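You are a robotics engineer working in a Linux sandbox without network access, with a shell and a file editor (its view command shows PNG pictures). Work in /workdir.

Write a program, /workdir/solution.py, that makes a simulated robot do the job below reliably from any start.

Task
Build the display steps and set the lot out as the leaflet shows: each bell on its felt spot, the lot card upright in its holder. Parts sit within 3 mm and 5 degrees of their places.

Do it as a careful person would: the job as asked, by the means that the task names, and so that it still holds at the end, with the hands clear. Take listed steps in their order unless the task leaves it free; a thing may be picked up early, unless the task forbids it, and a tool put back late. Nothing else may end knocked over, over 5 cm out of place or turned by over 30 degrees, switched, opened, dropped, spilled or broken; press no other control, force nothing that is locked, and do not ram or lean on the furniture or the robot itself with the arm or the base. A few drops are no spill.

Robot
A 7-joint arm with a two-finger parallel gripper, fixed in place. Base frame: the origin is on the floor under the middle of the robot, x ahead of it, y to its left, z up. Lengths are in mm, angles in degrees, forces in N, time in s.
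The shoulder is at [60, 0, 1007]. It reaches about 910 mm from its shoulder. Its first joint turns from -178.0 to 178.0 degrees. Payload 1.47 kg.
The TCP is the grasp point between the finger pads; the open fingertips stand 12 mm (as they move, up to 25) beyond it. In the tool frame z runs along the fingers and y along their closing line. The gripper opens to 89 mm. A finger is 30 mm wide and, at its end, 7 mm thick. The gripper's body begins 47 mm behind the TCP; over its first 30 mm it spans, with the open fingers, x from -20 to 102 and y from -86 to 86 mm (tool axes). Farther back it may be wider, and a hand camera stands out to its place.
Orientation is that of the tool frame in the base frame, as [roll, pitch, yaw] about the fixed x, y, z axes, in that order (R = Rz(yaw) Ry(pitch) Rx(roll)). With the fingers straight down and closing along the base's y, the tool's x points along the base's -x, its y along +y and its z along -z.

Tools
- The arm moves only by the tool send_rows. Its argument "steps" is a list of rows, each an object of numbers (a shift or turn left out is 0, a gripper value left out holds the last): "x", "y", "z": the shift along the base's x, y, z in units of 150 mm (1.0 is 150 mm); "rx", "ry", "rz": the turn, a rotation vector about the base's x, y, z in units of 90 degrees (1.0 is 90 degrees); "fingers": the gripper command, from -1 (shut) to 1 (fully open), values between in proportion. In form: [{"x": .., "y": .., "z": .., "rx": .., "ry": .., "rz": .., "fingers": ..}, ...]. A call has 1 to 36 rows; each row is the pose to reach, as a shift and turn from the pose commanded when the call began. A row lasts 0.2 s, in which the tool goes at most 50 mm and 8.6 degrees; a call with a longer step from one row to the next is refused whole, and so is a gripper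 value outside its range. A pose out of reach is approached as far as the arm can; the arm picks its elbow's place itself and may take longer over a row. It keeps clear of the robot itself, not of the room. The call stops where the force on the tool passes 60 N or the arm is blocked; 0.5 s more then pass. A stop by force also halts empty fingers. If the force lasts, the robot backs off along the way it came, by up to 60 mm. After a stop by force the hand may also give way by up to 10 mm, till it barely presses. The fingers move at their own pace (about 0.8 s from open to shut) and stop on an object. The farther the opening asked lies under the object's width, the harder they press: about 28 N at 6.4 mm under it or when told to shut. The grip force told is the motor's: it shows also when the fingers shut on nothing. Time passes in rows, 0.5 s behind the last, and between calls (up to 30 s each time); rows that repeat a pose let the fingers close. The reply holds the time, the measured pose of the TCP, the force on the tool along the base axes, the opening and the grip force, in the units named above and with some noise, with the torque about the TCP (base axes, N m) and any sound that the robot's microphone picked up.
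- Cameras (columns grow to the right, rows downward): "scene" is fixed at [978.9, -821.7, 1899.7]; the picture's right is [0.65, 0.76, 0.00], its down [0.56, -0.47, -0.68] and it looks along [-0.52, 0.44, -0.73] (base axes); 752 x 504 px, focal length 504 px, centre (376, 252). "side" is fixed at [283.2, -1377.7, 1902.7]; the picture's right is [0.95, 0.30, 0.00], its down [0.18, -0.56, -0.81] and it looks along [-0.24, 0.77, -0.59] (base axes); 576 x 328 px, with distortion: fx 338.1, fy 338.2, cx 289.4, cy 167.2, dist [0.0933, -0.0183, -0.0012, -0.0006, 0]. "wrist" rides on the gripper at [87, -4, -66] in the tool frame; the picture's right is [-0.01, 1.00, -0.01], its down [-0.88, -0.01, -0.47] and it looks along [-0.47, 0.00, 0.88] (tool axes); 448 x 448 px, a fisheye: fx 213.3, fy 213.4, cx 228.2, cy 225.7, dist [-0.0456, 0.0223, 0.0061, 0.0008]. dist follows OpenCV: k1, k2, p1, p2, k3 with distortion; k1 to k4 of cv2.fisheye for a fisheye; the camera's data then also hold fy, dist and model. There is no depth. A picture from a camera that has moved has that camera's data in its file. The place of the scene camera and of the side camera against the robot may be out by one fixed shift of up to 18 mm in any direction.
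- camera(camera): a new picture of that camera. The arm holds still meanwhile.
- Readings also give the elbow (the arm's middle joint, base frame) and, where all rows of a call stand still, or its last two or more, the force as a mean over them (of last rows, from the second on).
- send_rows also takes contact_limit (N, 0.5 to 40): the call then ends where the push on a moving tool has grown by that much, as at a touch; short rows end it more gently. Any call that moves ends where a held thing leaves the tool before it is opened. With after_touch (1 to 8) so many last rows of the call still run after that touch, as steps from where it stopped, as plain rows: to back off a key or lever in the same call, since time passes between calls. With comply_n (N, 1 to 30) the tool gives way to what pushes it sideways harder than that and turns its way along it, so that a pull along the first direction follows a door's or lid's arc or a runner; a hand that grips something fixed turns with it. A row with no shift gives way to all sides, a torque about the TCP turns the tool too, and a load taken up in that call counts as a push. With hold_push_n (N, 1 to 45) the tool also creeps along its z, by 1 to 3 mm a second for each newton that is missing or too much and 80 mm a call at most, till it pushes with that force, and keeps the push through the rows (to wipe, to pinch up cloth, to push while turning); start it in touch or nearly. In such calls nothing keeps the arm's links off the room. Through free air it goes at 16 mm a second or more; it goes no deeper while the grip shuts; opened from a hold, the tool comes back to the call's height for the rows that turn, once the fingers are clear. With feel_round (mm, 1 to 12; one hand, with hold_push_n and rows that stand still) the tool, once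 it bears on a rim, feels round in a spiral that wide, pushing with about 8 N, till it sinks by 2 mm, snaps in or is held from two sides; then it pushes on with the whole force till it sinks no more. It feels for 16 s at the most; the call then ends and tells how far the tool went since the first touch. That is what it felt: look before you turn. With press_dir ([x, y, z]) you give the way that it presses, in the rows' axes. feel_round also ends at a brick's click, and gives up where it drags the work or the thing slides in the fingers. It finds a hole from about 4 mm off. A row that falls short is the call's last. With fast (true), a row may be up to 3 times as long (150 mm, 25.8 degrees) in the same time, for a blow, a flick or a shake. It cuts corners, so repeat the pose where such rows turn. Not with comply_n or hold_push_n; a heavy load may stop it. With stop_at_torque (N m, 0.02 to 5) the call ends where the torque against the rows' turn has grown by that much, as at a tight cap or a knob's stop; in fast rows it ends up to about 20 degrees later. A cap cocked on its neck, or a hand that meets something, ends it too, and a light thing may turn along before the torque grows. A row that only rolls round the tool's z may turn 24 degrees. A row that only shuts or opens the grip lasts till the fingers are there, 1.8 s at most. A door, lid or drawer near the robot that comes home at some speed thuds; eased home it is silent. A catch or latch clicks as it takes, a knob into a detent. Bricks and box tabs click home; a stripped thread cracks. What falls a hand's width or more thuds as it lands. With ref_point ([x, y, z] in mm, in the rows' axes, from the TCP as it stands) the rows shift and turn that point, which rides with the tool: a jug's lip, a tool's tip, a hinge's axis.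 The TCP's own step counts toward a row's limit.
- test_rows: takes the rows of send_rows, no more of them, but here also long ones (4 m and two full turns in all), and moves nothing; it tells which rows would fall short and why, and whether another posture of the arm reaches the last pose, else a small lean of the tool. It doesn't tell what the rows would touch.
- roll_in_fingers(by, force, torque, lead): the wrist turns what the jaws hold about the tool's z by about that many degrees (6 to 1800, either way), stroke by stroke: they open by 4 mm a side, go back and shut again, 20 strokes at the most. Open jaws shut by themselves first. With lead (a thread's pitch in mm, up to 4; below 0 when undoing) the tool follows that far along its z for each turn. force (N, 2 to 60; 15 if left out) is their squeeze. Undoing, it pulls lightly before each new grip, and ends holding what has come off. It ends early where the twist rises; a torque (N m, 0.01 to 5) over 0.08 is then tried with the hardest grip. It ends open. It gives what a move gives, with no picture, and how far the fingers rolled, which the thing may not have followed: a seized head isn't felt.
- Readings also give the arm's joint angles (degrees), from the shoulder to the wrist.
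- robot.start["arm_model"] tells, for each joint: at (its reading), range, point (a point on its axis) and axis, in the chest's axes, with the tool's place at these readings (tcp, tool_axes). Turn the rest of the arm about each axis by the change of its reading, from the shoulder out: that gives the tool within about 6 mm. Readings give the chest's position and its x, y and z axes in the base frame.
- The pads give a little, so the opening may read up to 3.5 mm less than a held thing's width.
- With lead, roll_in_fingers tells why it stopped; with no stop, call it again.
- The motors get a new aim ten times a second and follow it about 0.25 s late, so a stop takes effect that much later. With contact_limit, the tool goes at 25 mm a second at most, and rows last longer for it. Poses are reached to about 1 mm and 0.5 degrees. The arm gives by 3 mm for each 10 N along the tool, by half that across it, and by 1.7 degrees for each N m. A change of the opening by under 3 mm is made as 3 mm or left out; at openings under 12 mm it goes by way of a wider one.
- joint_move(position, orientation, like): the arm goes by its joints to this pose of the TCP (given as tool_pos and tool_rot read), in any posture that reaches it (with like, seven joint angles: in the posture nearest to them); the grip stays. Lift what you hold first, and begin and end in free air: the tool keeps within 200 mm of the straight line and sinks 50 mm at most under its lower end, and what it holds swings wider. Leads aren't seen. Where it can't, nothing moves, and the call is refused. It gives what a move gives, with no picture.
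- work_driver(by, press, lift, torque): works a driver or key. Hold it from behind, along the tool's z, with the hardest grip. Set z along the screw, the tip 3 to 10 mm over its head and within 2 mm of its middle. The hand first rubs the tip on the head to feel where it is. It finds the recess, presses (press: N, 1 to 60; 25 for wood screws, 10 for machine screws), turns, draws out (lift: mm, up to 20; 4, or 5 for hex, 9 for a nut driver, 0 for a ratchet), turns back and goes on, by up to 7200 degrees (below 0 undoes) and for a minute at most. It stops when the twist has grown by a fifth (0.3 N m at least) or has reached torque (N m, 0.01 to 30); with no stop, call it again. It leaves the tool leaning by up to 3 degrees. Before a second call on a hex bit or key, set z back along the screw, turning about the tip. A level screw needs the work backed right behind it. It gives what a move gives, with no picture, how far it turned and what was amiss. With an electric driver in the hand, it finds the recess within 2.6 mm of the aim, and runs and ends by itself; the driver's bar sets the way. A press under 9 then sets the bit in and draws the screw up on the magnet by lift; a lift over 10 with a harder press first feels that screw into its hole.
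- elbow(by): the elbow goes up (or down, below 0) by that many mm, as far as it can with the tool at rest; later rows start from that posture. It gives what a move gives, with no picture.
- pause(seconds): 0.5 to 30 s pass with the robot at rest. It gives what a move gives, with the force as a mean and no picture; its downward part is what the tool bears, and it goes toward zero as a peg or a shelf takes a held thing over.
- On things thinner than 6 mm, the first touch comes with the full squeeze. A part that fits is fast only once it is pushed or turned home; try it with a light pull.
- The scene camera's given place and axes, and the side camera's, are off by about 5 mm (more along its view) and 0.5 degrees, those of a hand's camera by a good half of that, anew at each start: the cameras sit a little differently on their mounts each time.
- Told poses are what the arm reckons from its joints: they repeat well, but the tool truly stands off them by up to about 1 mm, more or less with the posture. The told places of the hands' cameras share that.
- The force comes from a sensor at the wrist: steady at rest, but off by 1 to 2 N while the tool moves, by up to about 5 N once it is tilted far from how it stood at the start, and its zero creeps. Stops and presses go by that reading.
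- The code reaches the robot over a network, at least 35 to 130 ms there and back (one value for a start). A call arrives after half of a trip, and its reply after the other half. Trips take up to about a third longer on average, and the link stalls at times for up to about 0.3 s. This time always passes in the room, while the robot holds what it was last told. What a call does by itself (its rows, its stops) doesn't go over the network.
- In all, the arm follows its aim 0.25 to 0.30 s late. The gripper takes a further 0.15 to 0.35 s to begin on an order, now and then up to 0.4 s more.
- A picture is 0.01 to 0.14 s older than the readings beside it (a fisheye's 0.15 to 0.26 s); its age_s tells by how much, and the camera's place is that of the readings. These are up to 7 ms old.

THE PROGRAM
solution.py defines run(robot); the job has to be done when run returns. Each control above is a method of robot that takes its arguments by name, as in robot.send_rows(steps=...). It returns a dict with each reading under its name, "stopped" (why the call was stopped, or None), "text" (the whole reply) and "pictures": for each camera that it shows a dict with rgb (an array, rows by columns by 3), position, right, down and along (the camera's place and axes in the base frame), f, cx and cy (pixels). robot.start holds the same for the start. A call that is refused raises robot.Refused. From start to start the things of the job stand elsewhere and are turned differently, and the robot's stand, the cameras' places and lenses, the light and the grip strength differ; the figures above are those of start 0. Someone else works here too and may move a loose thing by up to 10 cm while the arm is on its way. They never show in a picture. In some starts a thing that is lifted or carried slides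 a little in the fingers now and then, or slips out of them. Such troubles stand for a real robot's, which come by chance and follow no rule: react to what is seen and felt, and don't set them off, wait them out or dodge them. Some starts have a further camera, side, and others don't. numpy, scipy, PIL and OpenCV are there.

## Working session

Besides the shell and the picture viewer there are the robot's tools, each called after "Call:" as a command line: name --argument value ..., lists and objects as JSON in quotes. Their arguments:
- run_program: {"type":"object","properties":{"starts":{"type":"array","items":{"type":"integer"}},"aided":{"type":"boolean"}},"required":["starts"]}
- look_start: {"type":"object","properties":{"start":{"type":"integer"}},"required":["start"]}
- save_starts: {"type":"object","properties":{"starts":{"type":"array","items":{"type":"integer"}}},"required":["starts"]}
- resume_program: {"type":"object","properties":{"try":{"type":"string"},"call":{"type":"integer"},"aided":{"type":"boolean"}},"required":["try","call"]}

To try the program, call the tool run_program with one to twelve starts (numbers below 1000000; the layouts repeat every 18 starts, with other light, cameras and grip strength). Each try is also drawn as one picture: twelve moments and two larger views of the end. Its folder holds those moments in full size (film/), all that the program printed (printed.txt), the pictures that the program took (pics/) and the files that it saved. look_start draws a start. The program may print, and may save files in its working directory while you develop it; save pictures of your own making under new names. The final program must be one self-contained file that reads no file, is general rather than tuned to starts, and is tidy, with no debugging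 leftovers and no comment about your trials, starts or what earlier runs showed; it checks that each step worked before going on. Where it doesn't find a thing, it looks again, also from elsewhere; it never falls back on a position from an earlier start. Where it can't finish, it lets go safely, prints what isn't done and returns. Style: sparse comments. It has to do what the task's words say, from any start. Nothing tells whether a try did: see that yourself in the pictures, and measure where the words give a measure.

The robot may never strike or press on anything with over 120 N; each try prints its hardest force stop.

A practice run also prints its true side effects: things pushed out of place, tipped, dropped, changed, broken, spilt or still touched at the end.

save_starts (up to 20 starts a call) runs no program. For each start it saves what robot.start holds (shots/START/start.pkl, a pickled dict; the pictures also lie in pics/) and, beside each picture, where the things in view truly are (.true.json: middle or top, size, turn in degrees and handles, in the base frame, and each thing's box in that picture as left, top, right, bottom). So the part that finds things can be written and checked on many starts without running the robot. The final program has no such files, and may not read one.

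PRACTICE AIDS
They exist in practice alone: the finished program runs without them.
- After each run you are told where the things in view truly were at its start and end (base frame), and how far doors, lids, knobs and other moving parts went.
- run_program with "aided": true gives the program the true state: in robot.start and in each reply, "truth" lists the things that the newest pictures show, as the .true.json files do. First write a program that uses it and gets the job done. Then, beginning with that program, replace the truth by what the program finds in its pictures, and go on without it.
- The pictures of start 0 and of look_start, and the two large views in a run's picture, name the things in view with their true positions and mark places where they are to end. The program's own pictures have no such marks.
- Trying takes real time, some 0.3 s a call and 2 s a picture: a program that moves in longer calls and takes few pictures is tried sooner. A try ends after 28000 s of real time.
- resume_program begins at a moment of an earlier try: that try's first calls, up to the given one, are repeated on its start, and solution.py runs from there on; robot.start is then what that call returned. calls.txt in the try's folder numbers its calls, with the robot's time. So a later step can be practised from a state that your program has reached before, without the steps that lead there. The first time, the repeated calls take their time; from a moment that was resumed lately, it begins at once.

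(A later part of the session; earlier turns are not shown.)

View /workdir/runs/021_start49/film.png

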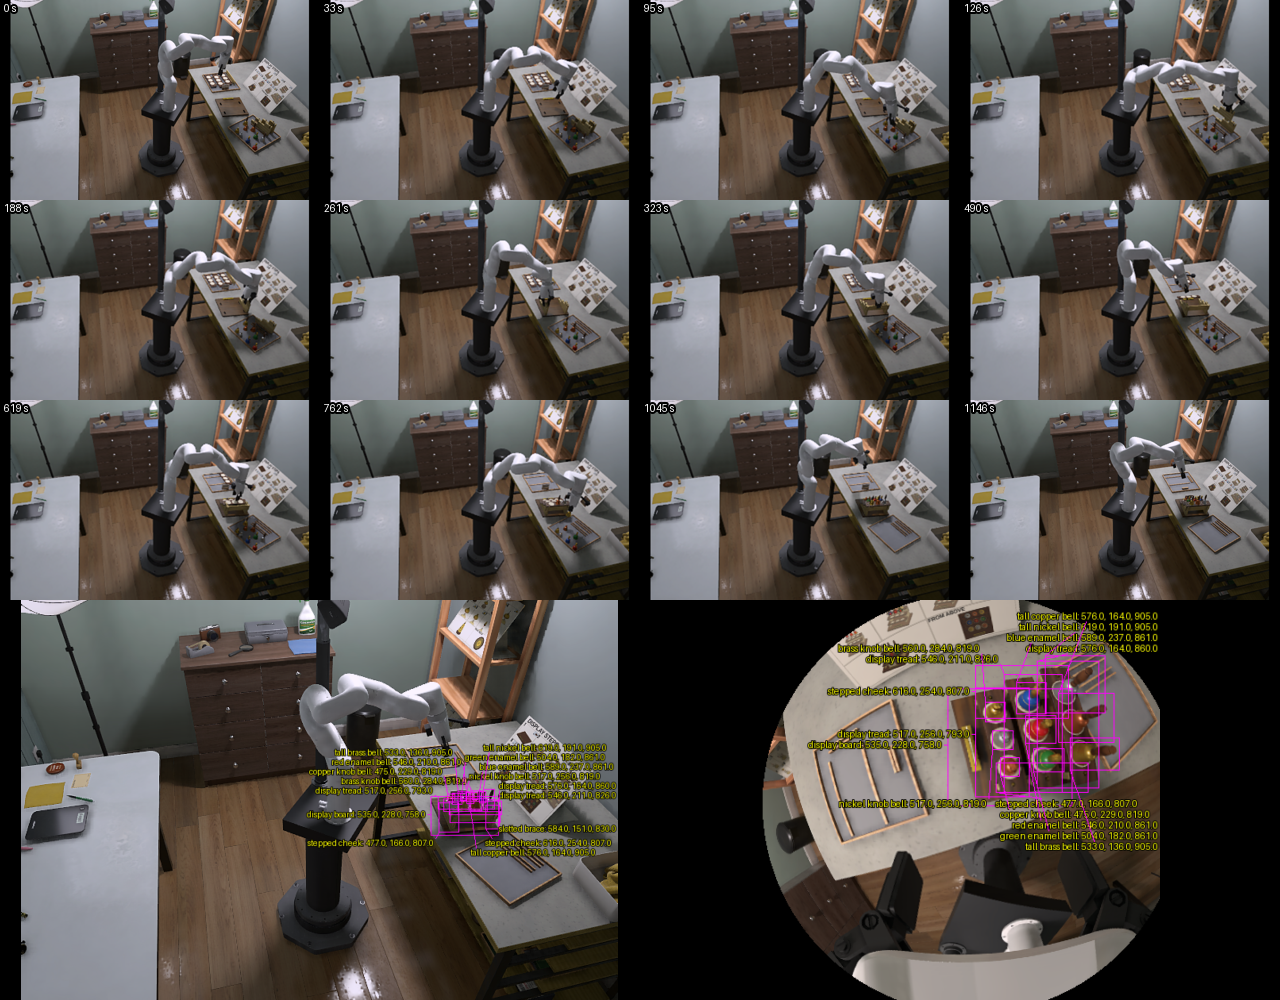

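```bash
cd /workdir; cat src/10_base.py src/20_arm.py src/30_models.py
```

```text
"""Builds the display steps and sets out the bells and the lot card as the leaflet shows."""
import itertools

import cv2
import numpy as np
from scipy import ndimage
from scipy.optimize import linear_sum_assignment
from scipy.spatial.transform import Rotation

X, Y, Z = np.eye(3)


class Trouble(Exception):
    """A step did not work out."""


class Missing(Trouble):
    """A part is nowhere to be seen."""


class Refusal(Trouble):
    """The robot would not make a move."""


# ---------------------------------------------------------------- geometry

def unit(v):
    return v / (np.linalg.norm(v, axis=-1, keepdims=True) + 1e-12)


def wrap(angle):
    return (angle + 180) % 360 - 180


def azimuth(v):
    return float(np.degrees(np.arctan2(v[1], v[0])))


def heading(angle):
    return np.array([np.cos(np.radians(angle)), np.sin(np.radians(angle)), 0])


def turn(vector):
    return Rotation.from_rotvec(vector, degrees=True).as_matrix()


def turn_of(matrix):
    return Rotation.from_matrix(matrix).as_rotvec(degrees=True)


def angle_between(a, b):
    return float(np.degrees(np.arccos(np.clip(unit(a) @ unit(b), -1, 1))))


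def best(scored):
    """The (score, value) pair with the highest score."""
    return max(scored, key=lambda pair: pair[0])


def downward(camera_side, lean=0):
    """Fingers down with the camera toward an azimuth; lean swings the fingertips that way."""
    return turn(Z * camera_side) @ np.diag([1.0, -1, -1]) @ turn(Y * lean)


class Pose:
    def __init__(self, p=(0, 0, 0), R=None):
        self.p = np.array(p, float)
        self.R = np.eye(3) if R is None else np.array(R, float)

    def __matmul__(self, other):
        return Pose(self(other.p), self.R @ other.R)

    def __call__(self, points):
        return np.asarray(points, float) @ self.R.T + self.p

    def __add__(self, shift):
        return Pose(self.p + shift, self.R)

    def turned(self, vector, pivot):
        """The pose turned about a point that is given in its own frame."""
        R = turn(vector) @ self.R
        return Pose(self(pivot) - R @ pivot, R)

    @property
    def inv(self):
        return Pose(-self.p @ self.R, self.R.T)

    @property
    def yaw(self):
        return azimuth(self.R[:, 0])

    @property
    def tilt(self):
        return angle_between(self.R[:, 2], Z)


# ---------------------------------------------------------------- arm

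OPEN = 89.0


def fingertip(width):
    """How far the fingertips stand beyond the TCP at an opening; they swing on 55 mm links."""
    return np.sqrt(55 ** 2 - (width / 2 - 9) ** 2) - 30.3


class Kinematics:
    def __init__(self, start):
        model = start["arm_model"]
        chest = np.array(start["chest position"])
        self.zero = np.array(model["at"])
        self.limits = np.array(model["range"])
        self.points = np.array(model["point"]) + chest
        self.axes = unit(np.array(model["axis"]))
        self.tool = Pose(model["tcp"] + chest, turn(turn_of(np.array(model["tool_axes"]).T)))
        self.shoulder = self.points[0]

    def forward(self, joints):
        link, points, axes = Pose(), [], []
        for point, axis, R in zip(self.points, self.axes, turn(self.axes * (joints - self.zero)[:, None])):
            points.append(link(point))
            axes.append(link.R @ axis)
            link = link @ Pose(point - R @ point, R)
        return link @ self.tool, np.array(points), np.array(axes)

    def bearing(self, point):
        return azimuth(point - self.shoulder)

    def solve(self, pose, joints):
        """Joint angles for a pose near the given ones, with the wrist above the tool, or None."""
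        ease = np.array([1, 1, 0.3, 1, 0.3, 1, 1])
        for _ in range(16):
            tool, points, axes = self.forward(joints)
            error = np.r_[(pose.p - tool.p) / 300, np.radians(turn_of(pose.R @ tool.R.T))]
            if np.abs(error).max() < 1e-3:
                inside = np.all(np.abs(joints - self.limits.mean(1)) < np.ptp(self.limits, axis=1) / 2 - 10)
                return joints if inside and 36 < joints[3] < 160 and points[5, 2] > tool.p[2] + 40 else None
            jacobian = np.vstack([np.cross(axes, tool.p - points).T / 300, axes.T]) * ease
            step = ease * (jacobian.T @ np.linalg.solve(jacobian @ jacobian.T + 1e-4 * np.eye(6), error))
            joints = joints + np.degrees(step) * min(1, 0.4 / np.abs(step).max())
        return None

    def posture(self, *poses):
        """Elbow-up joint angles for the first pose that lead on through the others, or None."""
        bearing = self.bearing(poses[0].p)
        roll = wrap(bearing - azimuth(poses[0].R[:, 1]) - 90)
        for swing in (0, 40, -40):
            path = [np.array([bearing - swing / 2, 25, swing, 100, 0, 55, roll])]
            while len(path) <= len(poses) and path[-1] is not None:
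                path.append(self.solve(poses[len(path) - 1], path[-1]))
            if path[-1] is not None:
                return path[1]
        return None

    def within_reach(self, pose):
        """The pose, shifted toward the middle of the arm's range as far as need be."""
        middle = self.shoulder + heading(self.bearing(pose.p)) * 480
        way = unit((middle - pose.p) * [1, 1, 0])
        for shift in range(0, 400, 12):
            if self.posture(pose + way * shift) is not None:
                return pose + way * shift
        raise Trouble("a pose is out of reach")


class Arm:
    def __init__(self, robot):
        self.robot = robot
        self.kin = Kinematics(robot.start)
        self.read(robot.start)
        self.aim = self.pose

    def read(self, reply):
        self.reply = reply
        self.pose = Pose(reply["tool_pos"], Rotation.from_euler("xyz", reply["tool_rot"], degrees=True).as_matrix())
        self.width, self.twist = reply["grip_width"], reply["wrist_torque"][2]
        self.load = -reply.get("mean force", reply["contact_force"])[2]

    def call(self, control, **arguments):
        try:
            self.read(getattr(self.robot, control)(**arguments))
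        except self.robot.Refused as refusal:
            raise Refusal(f"a move was refused ({refusal})") from refusal
        if self.reply["stopped"]:
            self.aim = self.pose
            if "left the tool" in self.reply["stopped"]:
                raise Trouble("the part slipped out of the fingers")
            if "contact_limit" not in arguments:
                raise Trouble("the arm was stopped on its way")

    @property
    def lag(self):
        """How far the tool stands aside of its aim."""
        return (self.pose.p - self.aim.p) * [1, 1, 0]

    def send(self, poses, **options):
        """Runs through poses, one a row. False if a touch or the arm's reach ended it early."""
        for first in range(0, len(poses), 36):
            batch = poses[first:first + 36]
            rows = [np.r_[(p.p - self.aim.p) / 150, turn_of(p.R @ self.aim.R.T) / 90] for p in batch]
            steps = [dict(zip(("x", "y", "z", "rx", "ry", "rz"), row.tolist())) for row in rows]
            self.call("send_rows", steps=steps, **options)
            if self.reply["stopped"] or "out of reach" in self.reply["text"]:
                self.aim = self.pose
                return False
            self.aim = batch[-1]
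        return True

    def move(self, *goals, step=30.0, **options):
        """Goes in straight lines, by step mm a row."""
        poses, last = [], self.aim
        for goal in goals:
            shift, spin = goal.p - last.p, turn_of(goal.R @ last.R.T)
            count = int(max(np.linalg.norm(shift) / step, np.linalg.norm(spin) / 7) + 0.999)
            poses += [Pose(last.p + shift * k, turn(spin * k) @ last.R) for k in np.arange(1, count + 1) / count]
            last = goal
        return self.send(poses, **options)

    def swing(self, goal, *then):
        """Goes by the joints through free air, into a posture that also serves the poses to come."""
        joints = self.kin.posture(goal, *then)
        if joints is None:
            raise Trouble("a pose is out of reach")
        angles = Rotation.from_matrix(goal.R).as_euler("xyz", degrees=True)
        try:
            self.call("joint_move", position=goal.p.tolist(), orientation=angles.tolist(), like=joints.tolist())
        except Refusal:
            if not self.move(goal):
                raise
        self.aim = goal

    def grip(self, width):
        self.call("send_rows", steps=[{"fingers": float(np.clip(2 * width / OPEN - 1, -1, 1))}])

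    def rest(self):
        self.call("pause", seconds=0.5)


# ---------------------------------------------------------------- the kit
# Proportions of the parts in mm; their common scale is measured from the board.
# Board: origin on its top, card holder toward -y. Other parts: origin under their middle.

BOARD = dict(half_x=112, half_y=108, thick=16, mortise_y=(-36, 74), mortise=(6.3, 15.3),
             holder_y=-91.2, holder=(46, 9, 10), slot=(36, 1.7))
SPAN = 84  # from the middle to a cheek
TENON = 12
CHEEK_X = 6  # half of its thickness
CHEEK_Y = 22  # the cheek's middle on the board
RISERS = (-84, -28, 28)
STEPS = (40, 74, 108)
DOWELS = (-56, 0, 56)
DOWEL = (2.7, 10)  # radius, height
NOTCH = (68.5, 75.5, 83)  # for the brace: from y, to y, floor
BRACE = (100, 3, 48.5)
SLOT = 6.8
TREAD = (100, 26, 9)
HOLE = 3.9
FELT = (52, 21.7, 0.4)  # spacing, radius, thickness
CARD = (35, 1, 50)
COUNTS = dict(cheek=2, tread=3)
TUMBLES = dict(  # turns from which a fallen part is looked for
    cheek=[Y * roll for roll in (-90, -42, -12, 12, 42, 90)], brace=[X * 15], tread=[X * 0, X * 25, Y * 18])
BELLS = dict(  # outlines as (height, radius)
    knob=((0, 16.6), (3, 15.4), (10, 13.7), (18, 12.1), (24, 10.3), (27, 4.2), (31, 5.5), (34, 6.5), (40, 6.5), (43.5, 3.5)),
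    enamel=((0, 16.9), (3.7, 16.8), (16, 14.3), (22.7, 13.2), (30, 5.3), (31, 5), (54.6, 5.9), (59, 5.6), (63.5, 2.9)),
    tall=((0, 19.4), (2, 18.6), (6, 17), (14, 14.4), (24, 12.9), (30, 11.3), (34, 7.6), (36, 4.6), (42, 4.5), (55.5, 6.3),
          (67, 6.4), (75, 5.1), (80.4, 5.1), (83.7, 4.1)))
# Leaflet: origin at the middle of its plan, x to the right, y up the sheet.
SHEET = (-310, 110, -45, 252)
PLAN = 0.319  # the plan's scale


def box_edges(lo, hi, bottom=False):
    """Edges as (end, end, one face, other face); a face is its normal times its width."""
    lo, hi = np.array(lo, float), np.array(hi, float)
    size, edges = hi - lo, []
    for axis in range(3):
        i, j = (axis + 1) % 3, (axis + 2) % 3
        for si, sj in itertools.product((-1, 1), repeat=2):
            a = lo.copy()
            a[i], a[j] = (lo, hi)[si > 0][i], (lo, hi)[sj > 0][j]
            b = a.copy()
            b[axis] = hi[axis]
            if bottom or b[2] > lo[2]:
                edges.append((a, b, np.eye(3)[i] * si * size[j], np.eye(3)[j] * sj * size[i]))
    return edges


def outline(corners):
    corners = np.array(corners, float)
    return [(a, b, Z * 99, Z * 99) for a, b in zip(corners, np.roll(corners, -1, 0))]


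def rectangle(x, y, z, half_x, half_y):
    return outline([(x + i * half_x, y + j * half_y, z) for i, j in ((-1, -1), (1, -1), (1, 1), (-1, 1))])


def circle(x, y, z, radius, count):
    radius /= np.cos(np.pi / count)
    return outline([(x, y, z) + radius * heading(360 * k / count) for k in range(count)])


def plate_edges(profile, along, across, half):
    """Edges of an upright plate with an anticlockwise (along, z) profile."""
    points = [along * a + Z * z for a, z in profile]
    sides = [b - a for a, b in zip(points, points[1:] + points[:1])]
    faces = [along * (d @ Z) - Z * (d @ along) for d in sides]
    edges = []
    for k, (a, d) in enumerate(zip(points, sides)):
        edges.append((a - across * half, a + across * half, faces[k - 1], faces[k]))
        for side in (across, -across):
            edges.append((a + side * half, a + d + side * half, side * 40, unit(faces[k]) * 2 * half))
    return edges


class Shape:
    """Points along a part's edges, boxes that fill it, and the feet of its dowels."""

    def __init__(self, edges, boxes, scale, spacing=3.0, dowels=()):
        rows = []
        for a, b, first, second in edges:
            length = np.linalg.norm(b - a)
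            count = max(int(length / spacing), 1 if first @ second > 0 else 8)
            for k in (np.arange(count) + 0.5) / count - 0.5:
                rows.append(((a + b) / 2 + unit(b - a) * k * (length - 1.2), unit(b - a), first, second))
        self.points, self.tangents, *self.faces = np.array(rows).transpose(1, 0, 2)
        self.points = self.points * scale
        self.boxes = np.array(boxes, float) * scale
        self.dowels, self.scale = np.array(dowels) * scale, scale

    def seen_from(self, eye, focal):
        """Points and tangents of the edges that face the eye and do not merge with a neighbour."""
        sight = eye - self.points
        widths = np.array([(face * sight).sum(1) for face in self.faces]) * focal / (sight ** 2).sum(1)
        keep = (widths.max(0) > 0) & ((widths.min(0) <= 0) | (widths.min(0) > 3))
        points, tangents = [self.points[keep]], [self.tangents[keep]]
        radius, height = np.array(DOWEL) * self.scale
        for foot in self.dowels:
            if np.linalg.norm(eye - foot) < focal * radius / 2.5:
                side = azimuth(eye - foot)
                for angle, level in [(a, k) for a in (-90, 90) for k in (0.2, 0.4, 0.6, 0.8)]:
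                    points.append([foot + heading(side + angle) * radius + Z * height * level])
                    tangents.append([Z])
                for angle in range(-60, 61, 20):
                    out = heading(side + angle) * radius
                    points.append([foot + out, foot - out + Z * height])
                    tangents.append([heading(side + angle + 90)] * 2)
        return np.vstack(points), np.vstack(tangents)

    def level_edges(self):
        keep = (np.abs(self.tangents[:, 2]) < 0.1) & (np.maximum(self.faces[0][:, 2], self.faces[1][:, 2]) > 0)
        return self.points[keep], self.tangents[keep]

    def hides(self, eye, points):
        return blocked(eye, points, self.boxes + [[0.3], [-0.3]])


class Bell:
    """A body of revolution; its edges are its outline as seen from the eye."""

    def __init__(self, kind, scale):
        self.kind = kind
        self.heights, self.radii = np.array(BELLS[kind], float).T * scale
        self.shoulder = self.heights[self.radii > 8 * scale].max()
        sizes = (0.8 * self.radii[0], 8), (0.6 * self.radii[0], self.shoulder), (5, self.heights[-1])
        self.boxes = np.array([((-r, -r, 0), (r, r, z)) for r, z in sizes])
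        self.points = np.array([heading(a) * r + Z * z for z, r in zip(self.heights, self.radii) for a in range(0, 360, 30)])
        lying = Pose(R=turn(Y * dict(knob=104, enamel=101, tall=100)[kind]))
        self.lying = lying + (-self.heights[-1] / 3, 0, -lying(self.points)[:, 2].min())

    def seen_from(self, eye, focal):
        z, r = np.r_[0, self.heights, self.heights[-1]], np.r_[0, self.radii, 0]
        dz, dr = np.diff(z), np.diff(r)
        outward = np.array([heading(a) for a in np.arange(0, 360, 7.5)])
        facing = dz[:, None] * (outward @ eye - r[:-1, None]) > (dr * (eye[2] - z[:-1]))[:, None]
        convex = dr[:-1] * dz[1:] > dz[:-1] * dr[1:]
        ring, spoke = np.nonzero((facing[:-1] != facing[1:]) & convex[:, None])
        keep = (self.radii[ring] > 9) | (spoke % 2 == 0)
        ring, spoke = ring[keep], spoke[keep]
        points = [outward[spoke] * self.radii[ring, None] + Z * self.heights[ring, None]]
        tangents = [np.cross(Z, outward[spoke])]
        height = np.arange(1.1, z[-1], 2.5)
        part = np.searchsorted(z, height) - 1
        radius, flare = np.interp(height, z, r), dr[part] / dz[part]
        cosine = (radius + flare * (eye[2] - height)) / (np.hypot(*eye[:2]) + 1e-9)
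        height, radius, flare, cosine = (a[np.abs(cosine) < 1, None] for a in (height, radius, flare, cosine))
        for side in (-90, 90):
            out = cosine * heading(azimuth(eye)) + np.sqrt(1 - cosine ** 2) * heading(azimuth(eye) + side)
            points.append(out * radius + Z * height)
            tangents.append(unit(np.cross(out - Z * flare, eye - points[-1])))
        return np.vstack(points), np.vstack(tangents)

    def level_edges(self):
        top = self.heights[-1]
        rings = [(z, np.interp(z, self.heights, self.radii)) for z in (1, 12, 20, *np.arange(top - 4, 0.6 * top, -8))]
        marks = [(heading(a) * r + Z * z, heading(a + 90)) for z, r in rings for a in range(0, 360, 6 if z < 5 else 15)]
        return np.array(marks).transpose(1, 0, 2)

    def hides(self, eye, points):
        probes = points[:, None] + unit(eye - points)[:, None] * np.arange(4, 90, 4.0)[:, None]
        radius = np.interp(probes[..., 2], self.heights, self.radii, left=0, right=0)
        return (np.hypot(probes[..., 0], probes[..., 1]) < radius - 0.3).any(1)


def blocked(eye, points, boxes):
    """Which sight lines from the eye to the points cross one of the boxes."""
    cuts = (boxes[None] - eye) / (points - eye + 1e-9)[:, None, None]
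    enter, leave = cuts.min(2).max(2), cuts.max(2).min(2)
    return ((enter < leave) & (enter < 1) & (leave > 0)).any(1)


def board_shape(scale):
    b = BOARD
    hx, hy, hz = b["holder"]
    boxes = [((-b["half_x"], -b["half_y"], -b["thick"]), (b["half_x"], b["half_y"], 0)),
             ((-hx, b["holder_y"] - hy, 0), (hx, b["holder_y"] + hy, hz))]
    edges = box_edges(*boxes[0]) + box_edges(*boxes[1]) + rectangle(0, b["holder_y"], hz, *b["slot"])
    for x, y in itertools.product((-SPAN, SPAN), b["mortise_y"]):
        edges += rectangle(x, y, 0, *b["mortise"]) * 2
    return Shape(edges, boxes, scale)


def cheek_shape(scale):
    (y0, y1, y2), (z0, z1, z2), (n0, n1, floor) = RISERS, STEPS, NOTCH
    tenons = [(y - CHEEK_Y + dy, z) for y in BOARD["mortise_y"] for dy, z in ((-15, TENON), (-15, 0), (15, 0), (15, TENON))]
    profile = [(y0, TENON), *tenons, (-y0, TENON), (-y0, z2), (n1, z2), (n1, floor), (n0, floor), (n0, z2),
               (y2, z2), (y2, z1), (y1, z1), (y1, z0), (y0, z0)]
    blocks = [(y0, -y0, TENON, z0), (y1, -y0, TENON, z1), (y2, -y0, TENON, floor), (y2, n0, z1, z2), (n1, -y0, z1, z2)]
    boxes = [((-CHEEK_X, a, c), (CHEEK_X, b, d)) for a, b, c, d in blocks]
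    boxes += [((-2, y - 2, z), (2, y + 2, z + DOWEL[1])) for y, z in zip(DOWELS, STEPS)]
    return Shape(plate_edges(profile, Y, X, CHEEK_X), boxes, scale, dowels=[(0, y, z) for y, z in zip(DOWELS, STEPS)])


def brace_shape(scale):
    x, y, z = BRACE
    inner, outer = SPAN - SLOT, SPAN + SLOT
    right = [(inner, 0), (inner, z / 2), (outer, z / 2), (outer, 0), (x, 0), (x, z)]
    profile = right + [(-a, b) for a, b in right[::-1]]
    boxes = [((a, -y, c), (b, y, z)) for a, b, c in ((-inner, inner, 0), (-x, x, z / 2), (-x, -outer, 0), (outer, x, 0))]
    return Shape(plate_edges(profile, X, Y, y), boxes, scale, spacing=5.0)


def tread_shape(scale):
    x, y, z = TREAD
    box = ((-x, -y, 0), (x, y, z))
    edges = box_edges(*box)
    for k in (-1, 0, 1):
        edges += circle(k * FELT[0], 0, z + FELT[2], FELT[1], 40)
    for k in (-1, 1):
        edges += circle(k * SPAN, 0, z, HOLE, 12)
    return Shape(edges, [box], scale)


def card_shape(scale):
    x, y, z = CARD
    box = ((-x, -y, 0), (x, y, z))
    return Shape(box_edges(*box), [box], scale)


def leaflet_shape(plan_only=False):
    x0, x1, y0, y1 = SHEET
    edges = rectangle(0, 0, 0, BOARD["half_x"] * PLAN, BOARD["half_y"] * PLAN) * 3
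    if not plan_only:
        edges += rectangle((x0 + x1) / 2, (y0 + y1) / 2, 0, (x1 - x0) / 2, (y1 - y0) / 2)
    return Shape(edges, [((x0, y0, -3), (x1, y1, 0))], 1.0, spacing=4.0)


def shape_of(kind, scale):
    if kind in BELLS:
        return Bell(kind, scale)
    return dict(board=board_shape, cheek=cheek_shape, brace=brace_shape, tread=tread_shape, card=card_shape)[kind](scale)


class Thing:
    """A thing in the room; its riders are the parts set on it."""

    def __init__(self, name, shape, pose, support=0.0):
        self.name, self.shape, self.pose, self.support = name, shape, pose, support
        self.kind = name.split()[-1]
        self.riders = []
        self.askew = False  # after a fall it may rest on anything

    @property
    def points(self):
        return self.pose(self.shape.points)

    @property
    def foot(self):
        return min(self.pose.p[2], self.points[:, 2].min())

    @property
    def fallen(self):
        return self.pose.tilt > 45

    @property
    def seen(self):
        return self.support > (0.28 if self.name.startswith("nickel") else 0.48)

    def move_to(self, pose):
        for rider in self.riders:
            rider.pose = pose @ self.pose.inv @ rider.pose
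        self.pose = pose
```

```bash
cd /workdir; cat src/40_vision.py src/50_search.py src/55_colours.py
```

```text
# ---------------------------------------------------------------- pictures

def sample(image, pixels):
    flat = pixels.reshape(-1, 2).astype(np.float32)
    padded = np.pad(flat, ((0, -len(flat) % 512 + 512), (0, 0))).reshape(-1, 512, 2)
    values = cv2.remap(image, padded, None, cv2.INTER_LINEAR)
    return values.reshape(len(padded) * 512, -1)[:len(flat)].reshape(pixels.shape[:-1] + image.shape[2:])


class View:
    """A picture of the hand camera. mount holds the correction of its told place."""

    def __init__(self, picture, tool, width, mount):
        self.rgb = picture["rgb"].astype(np.float32)
        self.smooth = cv2.GaussianBlur(self.rgb, (0, 0), 0.7)
        axes = np.c_[picture["right"], picture["down"], picture["along"]]
        self.told = Pose(picture["position"], turn(turn_of(axes)))
        self.focal = np.array([picture["f"], picture["fy"]])
        self.centre = np.array([picture["cx"], picture["cy"]])
        self.lens = np.r_[picture["dist"][::-1], 1]
        self.tool, self.width, self.mount = tool, width, mount

    @property
    def pose(self):
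        return self.told @ self.mount

    def project(self, points):
        local = self.pose.inv(points)
        radius = np.hypot(local[..., 0], local[..., 1]) + 1e-9
        angle = np.arctan2(radius, local[..., 2])
        return local[..., :2] * (angle * np.polyval(self.lens, angle ** 2) / radius)[..., None] * self.focal + self.centre

    def rays(self, pixels):
        flat = (np.asarray(pixels, float) - self.centre) / self.focal
        bent = angle = np.linalg.norm(flat, axis=-1, keepdims=True)
        for _ in range(10):
            angle = bent / np.polyval(self.lens, angle ** 2)
        return np.concatenate([unit(flat) * np.sin(angle), np.cos(angle)], -1) @ self.pose.R.T

    def shows(self, points):
        """Which points lie in the picture and are not behind the gripper."""
        flat = points.reshape(-1, 3)
        size = np.array(self.rgb.shape[1::-1])
        pixels = self.project(flat)
        inside = np.linalg.norm(pixels - self.centre, axis=1) < 0.5 * size[0] - 4
        inside &= np.all(np.abs(pixels - size / 2) < size / 2 - 6, axis=1)
        eye, local = self.tool.inv(self.pose.p), self.tool.inv(flat[inside])
        half, tip = self.width / 2, fingertip(self.width)
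        hand = [((-60, -90, -120), (28, 90, -45.5))]
        for inner, outer, begin, end in ((-1, 12, 36, -1.5), (3, 18, 90, 12), (3, 44, 90, 36)):
            for y0, y1 in ((half + inner, half + outer), (-half - outer, -half - inner)):
                hand.append(((-17, y0, tip - begin), (17, y1, tip - end)))
        inside[inside] = ~blocked(eye, local, np.array(hand, float))
        return inside.reshape(points.shape[:-1])


def visible_edges(view, thing, others):
    eye, edges = view.pose.p, []
    for part in [thing] + thing.riders:
        local_eye = part.pose.inv(eye)
        points, tangents = part.shape.seen_from(local_eye, view.focal[0])
        keep = ~part.shape.hides(local_eye, points)
        points, tangents = part.pose(points[keep]), tangents[keep] @ part.pose.R.T
        keep = view.shows(points) & ~covered(eye, points, [t for t in others if t is not part])
        edges.append(np.array([points[keep], tangents[keep]]))
    return np.concatenate(edges, 1)


def covered(eye, points, things):
    hidden = np.zeros(len(points), bool)
    for thing in things:
        back = thing.pose.inv
        hidden |= blocked(back(eye), back(points), thing.shape.boxes + [[-1, -1, 0], [1, 1, -1]])
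    return hidden


def measure_edges(view, points, tangents, reach):
    """For each edge point: the offset in px to the picture's edge, its strength, and px per mm of a shift."""
    pixels = view.project(points)
    jacobian = np.stack([view.project(points + axis * 0.1) - pixels for axis in (X, Y, Z)], -1) / 0.1
    along = unit((jacobian * tangents[:, None]).sum(-1))
    normal = along[:, ::-1] * [1, -1]
    offsets = np.arange(-reach - 1, reach + 1.01, 0.5)
    line = pixels[:, None] + normal[:, None] * offsets[:, None]
    profile = sum(sample(view.smooth, line + along[:, None] * k) for k in (-1.3, 0, 1.3)) / 3
    change = (profile[:, 2:] - profile[:, :-2]) / (profile.mean(1, keepdims=True) + 25)
    grey = change.mean(-1)
    slope = np.sqrt(grey ** 2 + 2 * ((change - grey[..., None]) ** 2).sum(-1))
    before, here, after = slope[:, :-2], slope[:, 1:-1], slope[:, 2:]
    offsets = offsets[2:-2]
    merit = (here >= before) * (here > after) * here / (here + 0.1) * np.exp(-(offsets / reach) ** 2)
    pick = np.arange(len(points)), merit.argmax(1)
    fine = 0.25 * (before[pick] - after[pick]) / np.minimum(before[pick] - 2 * here[pick] + after[pick], -1e-9)
    strength = (merit[pick] > 0) * here[pick] ** 2 / (here[pick] ** 2 + 0.04 ** 2)
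    return offsets[pick[1]] + np.clip(fine, -0.5, 0.5), strength, (jacobian * normal[:, :, None]).sum(1)


FLAT = (30, 30, 0, 0, 0, 20)  # freedom of a fit: mm along and degrees about the base's x, y, z
LEVEL = (30, 30, 10, 0, 0, 20)
UPRIGHT = (30, 30, 0, 0, 0, 0)
LOOSE = (30, 30, 20, 15, 15, 15)


def robust_step(jacobian, offsets, strength, tolerance, spread, gone):
    """Least squares that shrugs off stray edges; spread holds the parameters near where they began."""
    hold = np.diag(1 / (np.asarray(spread, float) ** 2 + 1e-10))
    step = np.zeros(jacobian.shape[1])
    for width in (2, 1.4, 1, 1):
        weight = strength / (1 + ((offsets - jacobian @ step) / (tolerance * width)) ** 2) ** 2
        step = np.linalg.solve(jacobian.T @ (jacobian * weight[:, None]) + hold, jacobian.T @ (weight * offsets) - hold @ gone)
    return step


def fit(thing, views, freedom, others=(), reaches=(6, 4, 3, 2, 2), frame=None):
    """Moves a thing onto its edges in the views, as freely as allowed along and about the frame's axes."""
    frame, gone = frame or Pose(thing.pose.p), np.zeros(6)
    for reach in reaches:
        rows = []
        for view in views:
            points, tangents = visible_edges(view, thing, others)
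            offsets, strength, gain = measure_edges(view, points, tangents, reach)
            rows.append(np.c_[gain @ frame.R, np.radians(np.cross(points - frame.p, gain)) @ frame.R, offsets, strength])
        rows = np.vstack(rows)
        step = robust_step(rows[:, :6], rows[:, 6], rows[:, 7], reach / 2.5, freedom, gone)
        gone += step
        thing.move_to(frame @ Pose(step[:3], turn(step[3:])) @ frame.inv @ thing.pose)
    return support(thing, views, others)


def support(thing, views, others=()):
    """The share of a thing's visible edges that the views confirm."""
    found, expected = 0, 0
    for view in views:
        offsets, strength, _ = measure_edges(view, *visible_edges(view, thing, others), 3)
        found += (strength * np.exp(-(offsets / 1.2) ** 2)).sum()
        expected += len(offsets)
    return found / max(expected, 20)


def calibrate(board, scale, views, reaches, loose=1.0):
    """Fits the board's pose, the kit's scale and the camera's place on the hand together."""
    mount = views[0].mount
    spread = np.r_[30, 30, 30, 0, 0, 20, 0.1, loose * np.array([3, 3, 5, 0.4, 0.4, 0.4])]
    gone = np.r_[np.zeros(7), mount.p, turn_of(mount.R)]
    for reach in reaches:
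        rows = []
        for view in views:
            points, tangents = visible_edges(view, board, ())
            offsets, strength, gain = measure_edges(view, points, tangents, reach)
            arm, eye = points - board.pose.p, view.pose
            rows.append(np.c_[gain, np.radians(np.cross(arm, gain)), (arm * gain).sum(1), -gain @ eye.R,
                              -np.radians(np.cross(points - eye.p, gain)) @ eye.R, offsets, strength])
        rows = np.vstack(rows)
        step = robust_step(rows[:, :13], rows[:, 13], rows[:, 14], reach / 2.5, spread, gone)
        gone += step
        scale *= 1 + step[6]
        board.pose, board.shape = Pose(board.pose.p + step[:3], turn(step[3:6]) @ board.pose.R), board_shape(scale)
        mount.p, mount.R = mount(step[7:10]), mount.R @ turn(step[10:])
    board.support = support(board, views)
    return scale


# ---------------------------------------------------------------- finding things

def edge_field(image):
    """The direction of edges as a doubled angle; its length tells how clear they are."""
    log = np.log(image + 25)
    grey = log.mean(2, keepdims=True)
    channels = np.concatenate([grey, 1.8 * (log - grey)], 2)
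    gy, gx = np.gradient(channels, axis=(0, 1))
    tensor = np.stack([(gx * gx - gy * gy).sum(2), (2 * gx * gy).sum(2), (gx * gx + gy * gy).sum(2)], 2)
    return tensor[..., :2] / (0.5 * tensor[..., 2:] + 0.5 * cv2.dilate(tensor[..., 2], None)[..., None] + 0.03 ** 2)


def shade_field(image):
    """How much brighter or darker than its surroundings each place is."""
    grey = np.log(image.mean(2) + 15)
    return np.tanh(2 * (grey - cv2.GaussianBlur(grey, (0, 0), 14)))[..., None]


class Map:
    """Views laid on level planes around a place; what truly lies at a plane's height agrees in all of them."""

    def __init__(self, views, centre, half, cell):
        self.views, self.cell = views, cell
        self.corner = np.r_[np.asarray(centre)[:2] - half, 0]
        self.size = int(2 * half / cell / 4) * 4

    def images(self, height):
        steps = (np.arange(self.size // 4) * 4 + 1.5) * self.cell
        points = self.corner + Z * height + X * steps[:, None] + Y * steps[:, None, None]
        for view in self.views:
            seen = cv2.erode(view.shows(points).astype(np.float32), None)
            pixels, seen = (cv2.resize(a, (self.size, self.size)) for a in (view.project(points), seen))
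            yield sample(view.smooth, pixels), seen[..., None]

    def field(self, height, kind):
        total, count = 0, 0
        for image, seen in self.images(height):
            total, count = total + kind(image) * seen, count + seen
        return (total / np.maximum(count, min(1.5, len(self.views)))).astype(np.float32)

    def agreement(self, height):
        fields = [edge_field(image) * seen for image, seen in self.images(height)]
        return sum((a * b).mean() for a, b in itertools.combinations(fields, 2))

    def match(self, base, points, weights, kind, yaws):
        """The best score and yaw at each place, for marks whose weights(yaw) are compared with a field."""
        levels = np.round(points[:, 2] / 3)
        fields = {k: self.field(base + points[levels == k, 2].mean(), kind) for k in set(levels)}
        best, best_yaw = np.full((2, self.size, self.size), -9.0)
        for yaw in yaws:
            cells = np.round(points @ turn(Z * yaw).T / self.cell).astype(int)[:, 1::-1]
            middle, marks, score = np.abs(cells).max(0), weights(yaw) / len(points), 0
            for level, field in fields.items():
                kernel = np.zeros((*(2 * middle + 1), field.shape[2]), np.float32)
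                np.add.at(kernel, tuple((cells + middle)[levels == level].T), marks[levels == level])
                for image, part in zip(cv2.split(field), cv2.split(kernel)):
                    score = score + cv2.filter2D(image, -1, part, borderType=cv2.BORDER_CONSTANT)
            best_yaw[score > best] = yaw
            best = np.maximum(best, score)
        return best, best_yaw

    def peaks(self, score, yaws, base, count, apart):
        rows, columns = np.nonzero(score == ndimage.maximum_filter(score, int(2 * apart / self.cell) + 1))
        order = np.argsort(-score[rows, columns])[:count]
        return [Pose(self.corner + (c * self.cell, r * self.cell, base), turn(Z * yaws[r, c]))
                for r, c in zip(rows[order], columns[order])]

    def candidates(self, shape, base, yaws, count, apart=20, rest=None):
        """Likely poses of a shape: upright by its level edges, in another rest by its outline from above."""
        if rest is None:
            rest, (points, tangents) = Pose(), shape.level_edges()
        else:
            eye = rest.inv(Z * 300)
            points, tangents = shape.seen_from(eye, 200)
            keep = ~shape.hides(eye, points) & (np.abs(tangents @ rest.R[2]) < 0.9)
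            points, tangents = rest(points[keep]), tangents[keep] @ rest.R.T

        def weights(yaw):
            doubled = 2 * (np.arctan2(tangents[:, 1], tangents[:, 0]) + np.radians(yaw + 90))
            return np.c_[np.cos(doubled), np.sin(doubled)]

        scores = self.match(base, points, weights, edge_field, yaws)
        return [pose @ rest for pose in self.peaks(*scores, base, count, apart)]


def find(name, shape, area, base, yaws, count, others):
    """Fitted candidates for a part that stands upright."""
    for pose in area.candidates(shape, base, yaws, count):
        thing = Thing(name, shape, pose)
        thing.support = fit(thing, area.views, (30, 30, 1, 0, 0, 20), others, (4, 3, 2, 2))
        yield thing


def find_tumbled(name, shape, area, levels, others):
    """Fitted candidates for a part that may lie or lean anyhow."""
    for tumble, base in itertools.product(TUMBLES[name], levels.max() + np.array([-12, 2])):
        points = shape.points @ turn(tumble).T
        rest = Pose(-np.r_[points.mean(0)[:2], points[:, 2].min()], turn(tumble))
        for pose in area.candidates(shape, base, range(0, 360, 4), 3, 12, rest):
            thing = Thing(name, shape, pose)
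            thing.support = fit(thing, area.views, LOOSE, others, (10, 8, 6, 5, 4, 3, 2, 2), Pose(thing.points.mean(0)))
            thing.askew = thing.pose.tilt > 2.5 or np.abs(levels - thing.pose.p[2]).min() > 2.5
            if not thing.askew:
                thing.pose = Pose(thing.pose.p, turn(Z * thing.pose.yaw))
            if thing.support > 0.62:
                yield thing


def settle(thing, levels, views, others):
    """Puts a thing on the level that it fits best; the first is preferred."""
    before, tried = support(thing, views, others), []
    for thing.pose in [thing.pose + Z * (level - thing.foot) for level in levels]:
        tried.append((fit(thing, views, FLAT, others, (4, 3, 2, 2)) - 0.06 * bool(tried), thing.pose))
    score, thing.pose = best(tried)
    thing.support += score - before


def work_height(views, centre):
    """The height at which the views agree best."""
    eye = np.mean([view.pose.p[2] for view in views])
    coarse = max(eye - np.geomspace(250, 800, 45), key=lambda z: Map(views, centre, eye - z, (eye - z) / 75).agreement(z))
    return max(coarse + np.arange(-15, 16, 3), key=Map(views, centre, 400, 3).agreement)


def find_board(views):
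    """The board and the kit's scale, before anything about the place is known."""
    centre = np.mean([view.pose.p for view in views], 0)
    height, found = work_height(views, centre), []
    for guess in (0.93, 0.99):
        for pose in Map(views, centre, 600, 3.5).candidates(board_shape(guess), height + 4, np.arange(0, 360, 3), 2, 60):
            for quarter in (0, 90, 180, 270):
                board = Thing("board", board_shape(guess), pose @ Pose(R=turn(Z * quarter)))
                found.append((board, calibrate(board, guess, views, (6, 5, 4, 3, 2), loose=0)))
    return max(found, key=lambda pair: pair[0].support)


def find_leaflet(views, centre, table):
    """Finds the sheet by the two dark pictures on the white of its lowest row."""
    slope = Pose(R=turn(X * 60))
    grid = np.array([(x, y, 0) for x in range(-288, 95, 6) for y in (-26, -13, 0, 13, 26)], float)
    dark = (np.abs(grid[:, 0]) < 34) | ((np.abs(grid[:, 0] + 202) < 22) & (grid[:, 1] < 5))
    light = (np.abs(grid[:, 0]) > 41) & (np.abs(grid[:, 0] + 202) > 42)
    weights = (light * np.where(np.abs(grid[:, 0]) < 70, 2, 0.6) - 2 * dark)[:, None]
    area, base = Map(views, centre, 700, 4), table - slope(Y * SHEET[2])[2]
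    scores = area.match(base, slope(grid), lambda yaw: weights, shade_field, azimuth(centre) - np.arange(0, 180, 2))
    found = []
    for pose in area.peaks(*scores, base, 4, 40):
        leaflet = Thing("leaflet", leaflet_shape(), pose @ slope)
        fit(leaflet, views, FLAT, (), (8, 6, 4))
        leaflet.support = fit(leaflet, views, LEVEL, (), (4, 3, 2))
        found.append(leaflet)
    return max(found, key=lambda thing: thing.support)


# ---------------------------------------------------------------- telling the bells apart

TINTS = dict(  # log(red / green) and log(blue / green) against white paper
    brass=(0.16, -0.56), nickel=(-0.02, 0.02), copper=(0.45, -0.32),
    blue=(-0.23, 0.39), red=(0.71, -0.22), green=(-0.34, -0.5))
ROWS = (("knob", ("brass", "nickel", "copper")), ("enamel", ("blue", "red", "green")), ("tall", ("brass", "nickel", "copper")))
HANDLES = dict(enamel=TINTS["brass"], tall=(0.26, -0.23))


def tint(colours, white):
    red, green, blue = np.log(np.median(colours, 0) / white + 0.08)
    return np.array([red - green, blue - green])


def tint_error(seen, wanted, vivid=(0.7, 1.4)):
    wanted = np.array(wanted)
    return np.linalg.norm(seen - wanted * np.clip(seen @ wanted / (wanted @ wanted), *vivid))


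def read_plan(view, leaflet):
    """The bells' names by row (front first) and column, the paper's colour and the worst misfit."""
    def colours(points):
        return sample(view.rgb, view.project(leaflet.pose(points)))

    white = np.median(colours([(x, y, 0) for x in (-44, -42, 42, 44) for y in range(-30, 31, 5)]), 0)
    ring = np.array([heading(a) * r for a in range(0, 360, 20) for r in (2.8, 3.6)])
    plan, misfit = [], 0
    for y, (kind, finishes) in zip(DOWELS, ROWS):
        seen = [tint(colours(ring + (X * k * FELT[0] + Y * (y + CHEEK_Y)) * PLAN), white) for k in (-1, 0, 1)]
        cost = np.array([[tint_error(spot, TINTS[finish], (0.4, 0.9)) for finish in finishes] for spot in seen])
        spots, picks = linear_sum_assignment(cost)
        plan.append([f"{finishes[k]} {kind}" for k in picks])
        misfit = max(misfit, cost[spots, picks].max())
    return plan, white, misfit


def bell_colours(bell, heights, views, others):
    """Per view, the colours on the near side of a bell at some heights."""
    colours = []
    for view in views:
        side = azimuth(bell.pose.inv(view.pose.p))
        points = bell.pose([heading(side + a) * np.interp(z, bell.shape.heights, bell.shape.radii) + Z * z
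                            for z in heights for a in range(-70, 71, 10)])
        keep = view.shows(points) & ~covered(view.pose.p, points, [t for t in others if t is not bell])
        if keep.mean() > 0.5:
            colours.append(sample(view.smooth, view.project(points[keep])))
    return colours


def bell_likeness(bell, views, others, white):
    """How well a fitted bell answers to each name of its kind: by outline, colours and the gleam of nickel."""
    shape, scores = bell.shape, {}
    body, dome, handle = (bell_colours(bell, heights, views, others) for heights in (
        (10, 14, 18, 21), shape.shoulder + np.arange(-4, 5), shape.heights[-1] - np.array([3, 6, 9])))
    if min(len(body), len(dome), len(handle)) < min(2, len(views)):
        return scores
    gleam = np.log(np.median([c.mean(1).max() for c in dome]) / np.median(np.vstack(body)))
    for finish in dict(ROWS)[shape.kind]:
        errors = [tint_error(tint(np.vstack(seen), white), wanted) / (0.2 + 0.9 * np.linalg.norm(wanted))
                  for seen, wanted in ((body, TINTS[finish]), (handle, HANDLES.get(shape.kind, TINTS[finish])))]
        scores[f"{finish} {shape.kind}"] = (bell.support - errors[0] ** 2 - 0.4 * errors[1] ** 2
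                                            + (finish == "nickel") * (min(gleam, 0.4) - 0.3))
    return scores


def bell_candidates(shape, area, base, others, fallen):
    spots = np.array([heading(a) * r + Z * shape.shoulder for r in (3, 7, 15, 19) for a in range(0, 360, 20)])
    bright = np.where(np.hypot(spots[:, :1], spots[:, 1:2]) < 10, 1, -1)
    poses = area.candidates(shape, base, [0], 16)
    poses += area.peaks(*area.match(base, spots, lambda yaw: bright, shade_field, [0]), base, 8, 20)
    if fallen:
        poses += area.candidates(shape, base, range(0, 360, 10), 24, 10, shape.lying)
    for pose in poses:
        bell = Thing(shape.kind, shape, pose)
        bell.support = fit(bell, area.views, FLAT if bell.fallen else UPRIGHT, others)
        if bell.fallen:
            bell.support = fit(bell, area.views, (30, 30, 1, 1, 1, 20), others, (3, 2, 2))
            bell.pose = Pose(bell.pose.p, turn(Z * azimuth(bell.pose.R[:, 2])) @ turn(Y * bell.pose.tilt))
        yield bell


def name_bells(names, candidates, views, others, white):
    """The best candidate for each name; its support allows for the colours."""
    places = []
    for bell in candidates:
        place = next((p for p in places if np.linalg.norm(p[0] - bell.pose(Z * 15)) < 25), None)
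        if place is None:
            place = (bell.pose(Z * 15), {})
            places.append(place)
        for name, score in bell_likeness(bell, views, others, white).items():
            if name not in place[1] or score > place[1][name].support:
                place[1][name] = Thing(name, bell.shape, bell.pose, score)
    scores = np.array([[found[name].support if name in found else -9 for _, found in places] for name in names])
    rows, columns = linear_sum_assignment(np.maximum(scores, 0), maximize=True)
    return [places[c][1][names[r]] for r, c in zip(rows, columns) if scores[r, c] > 0]
```

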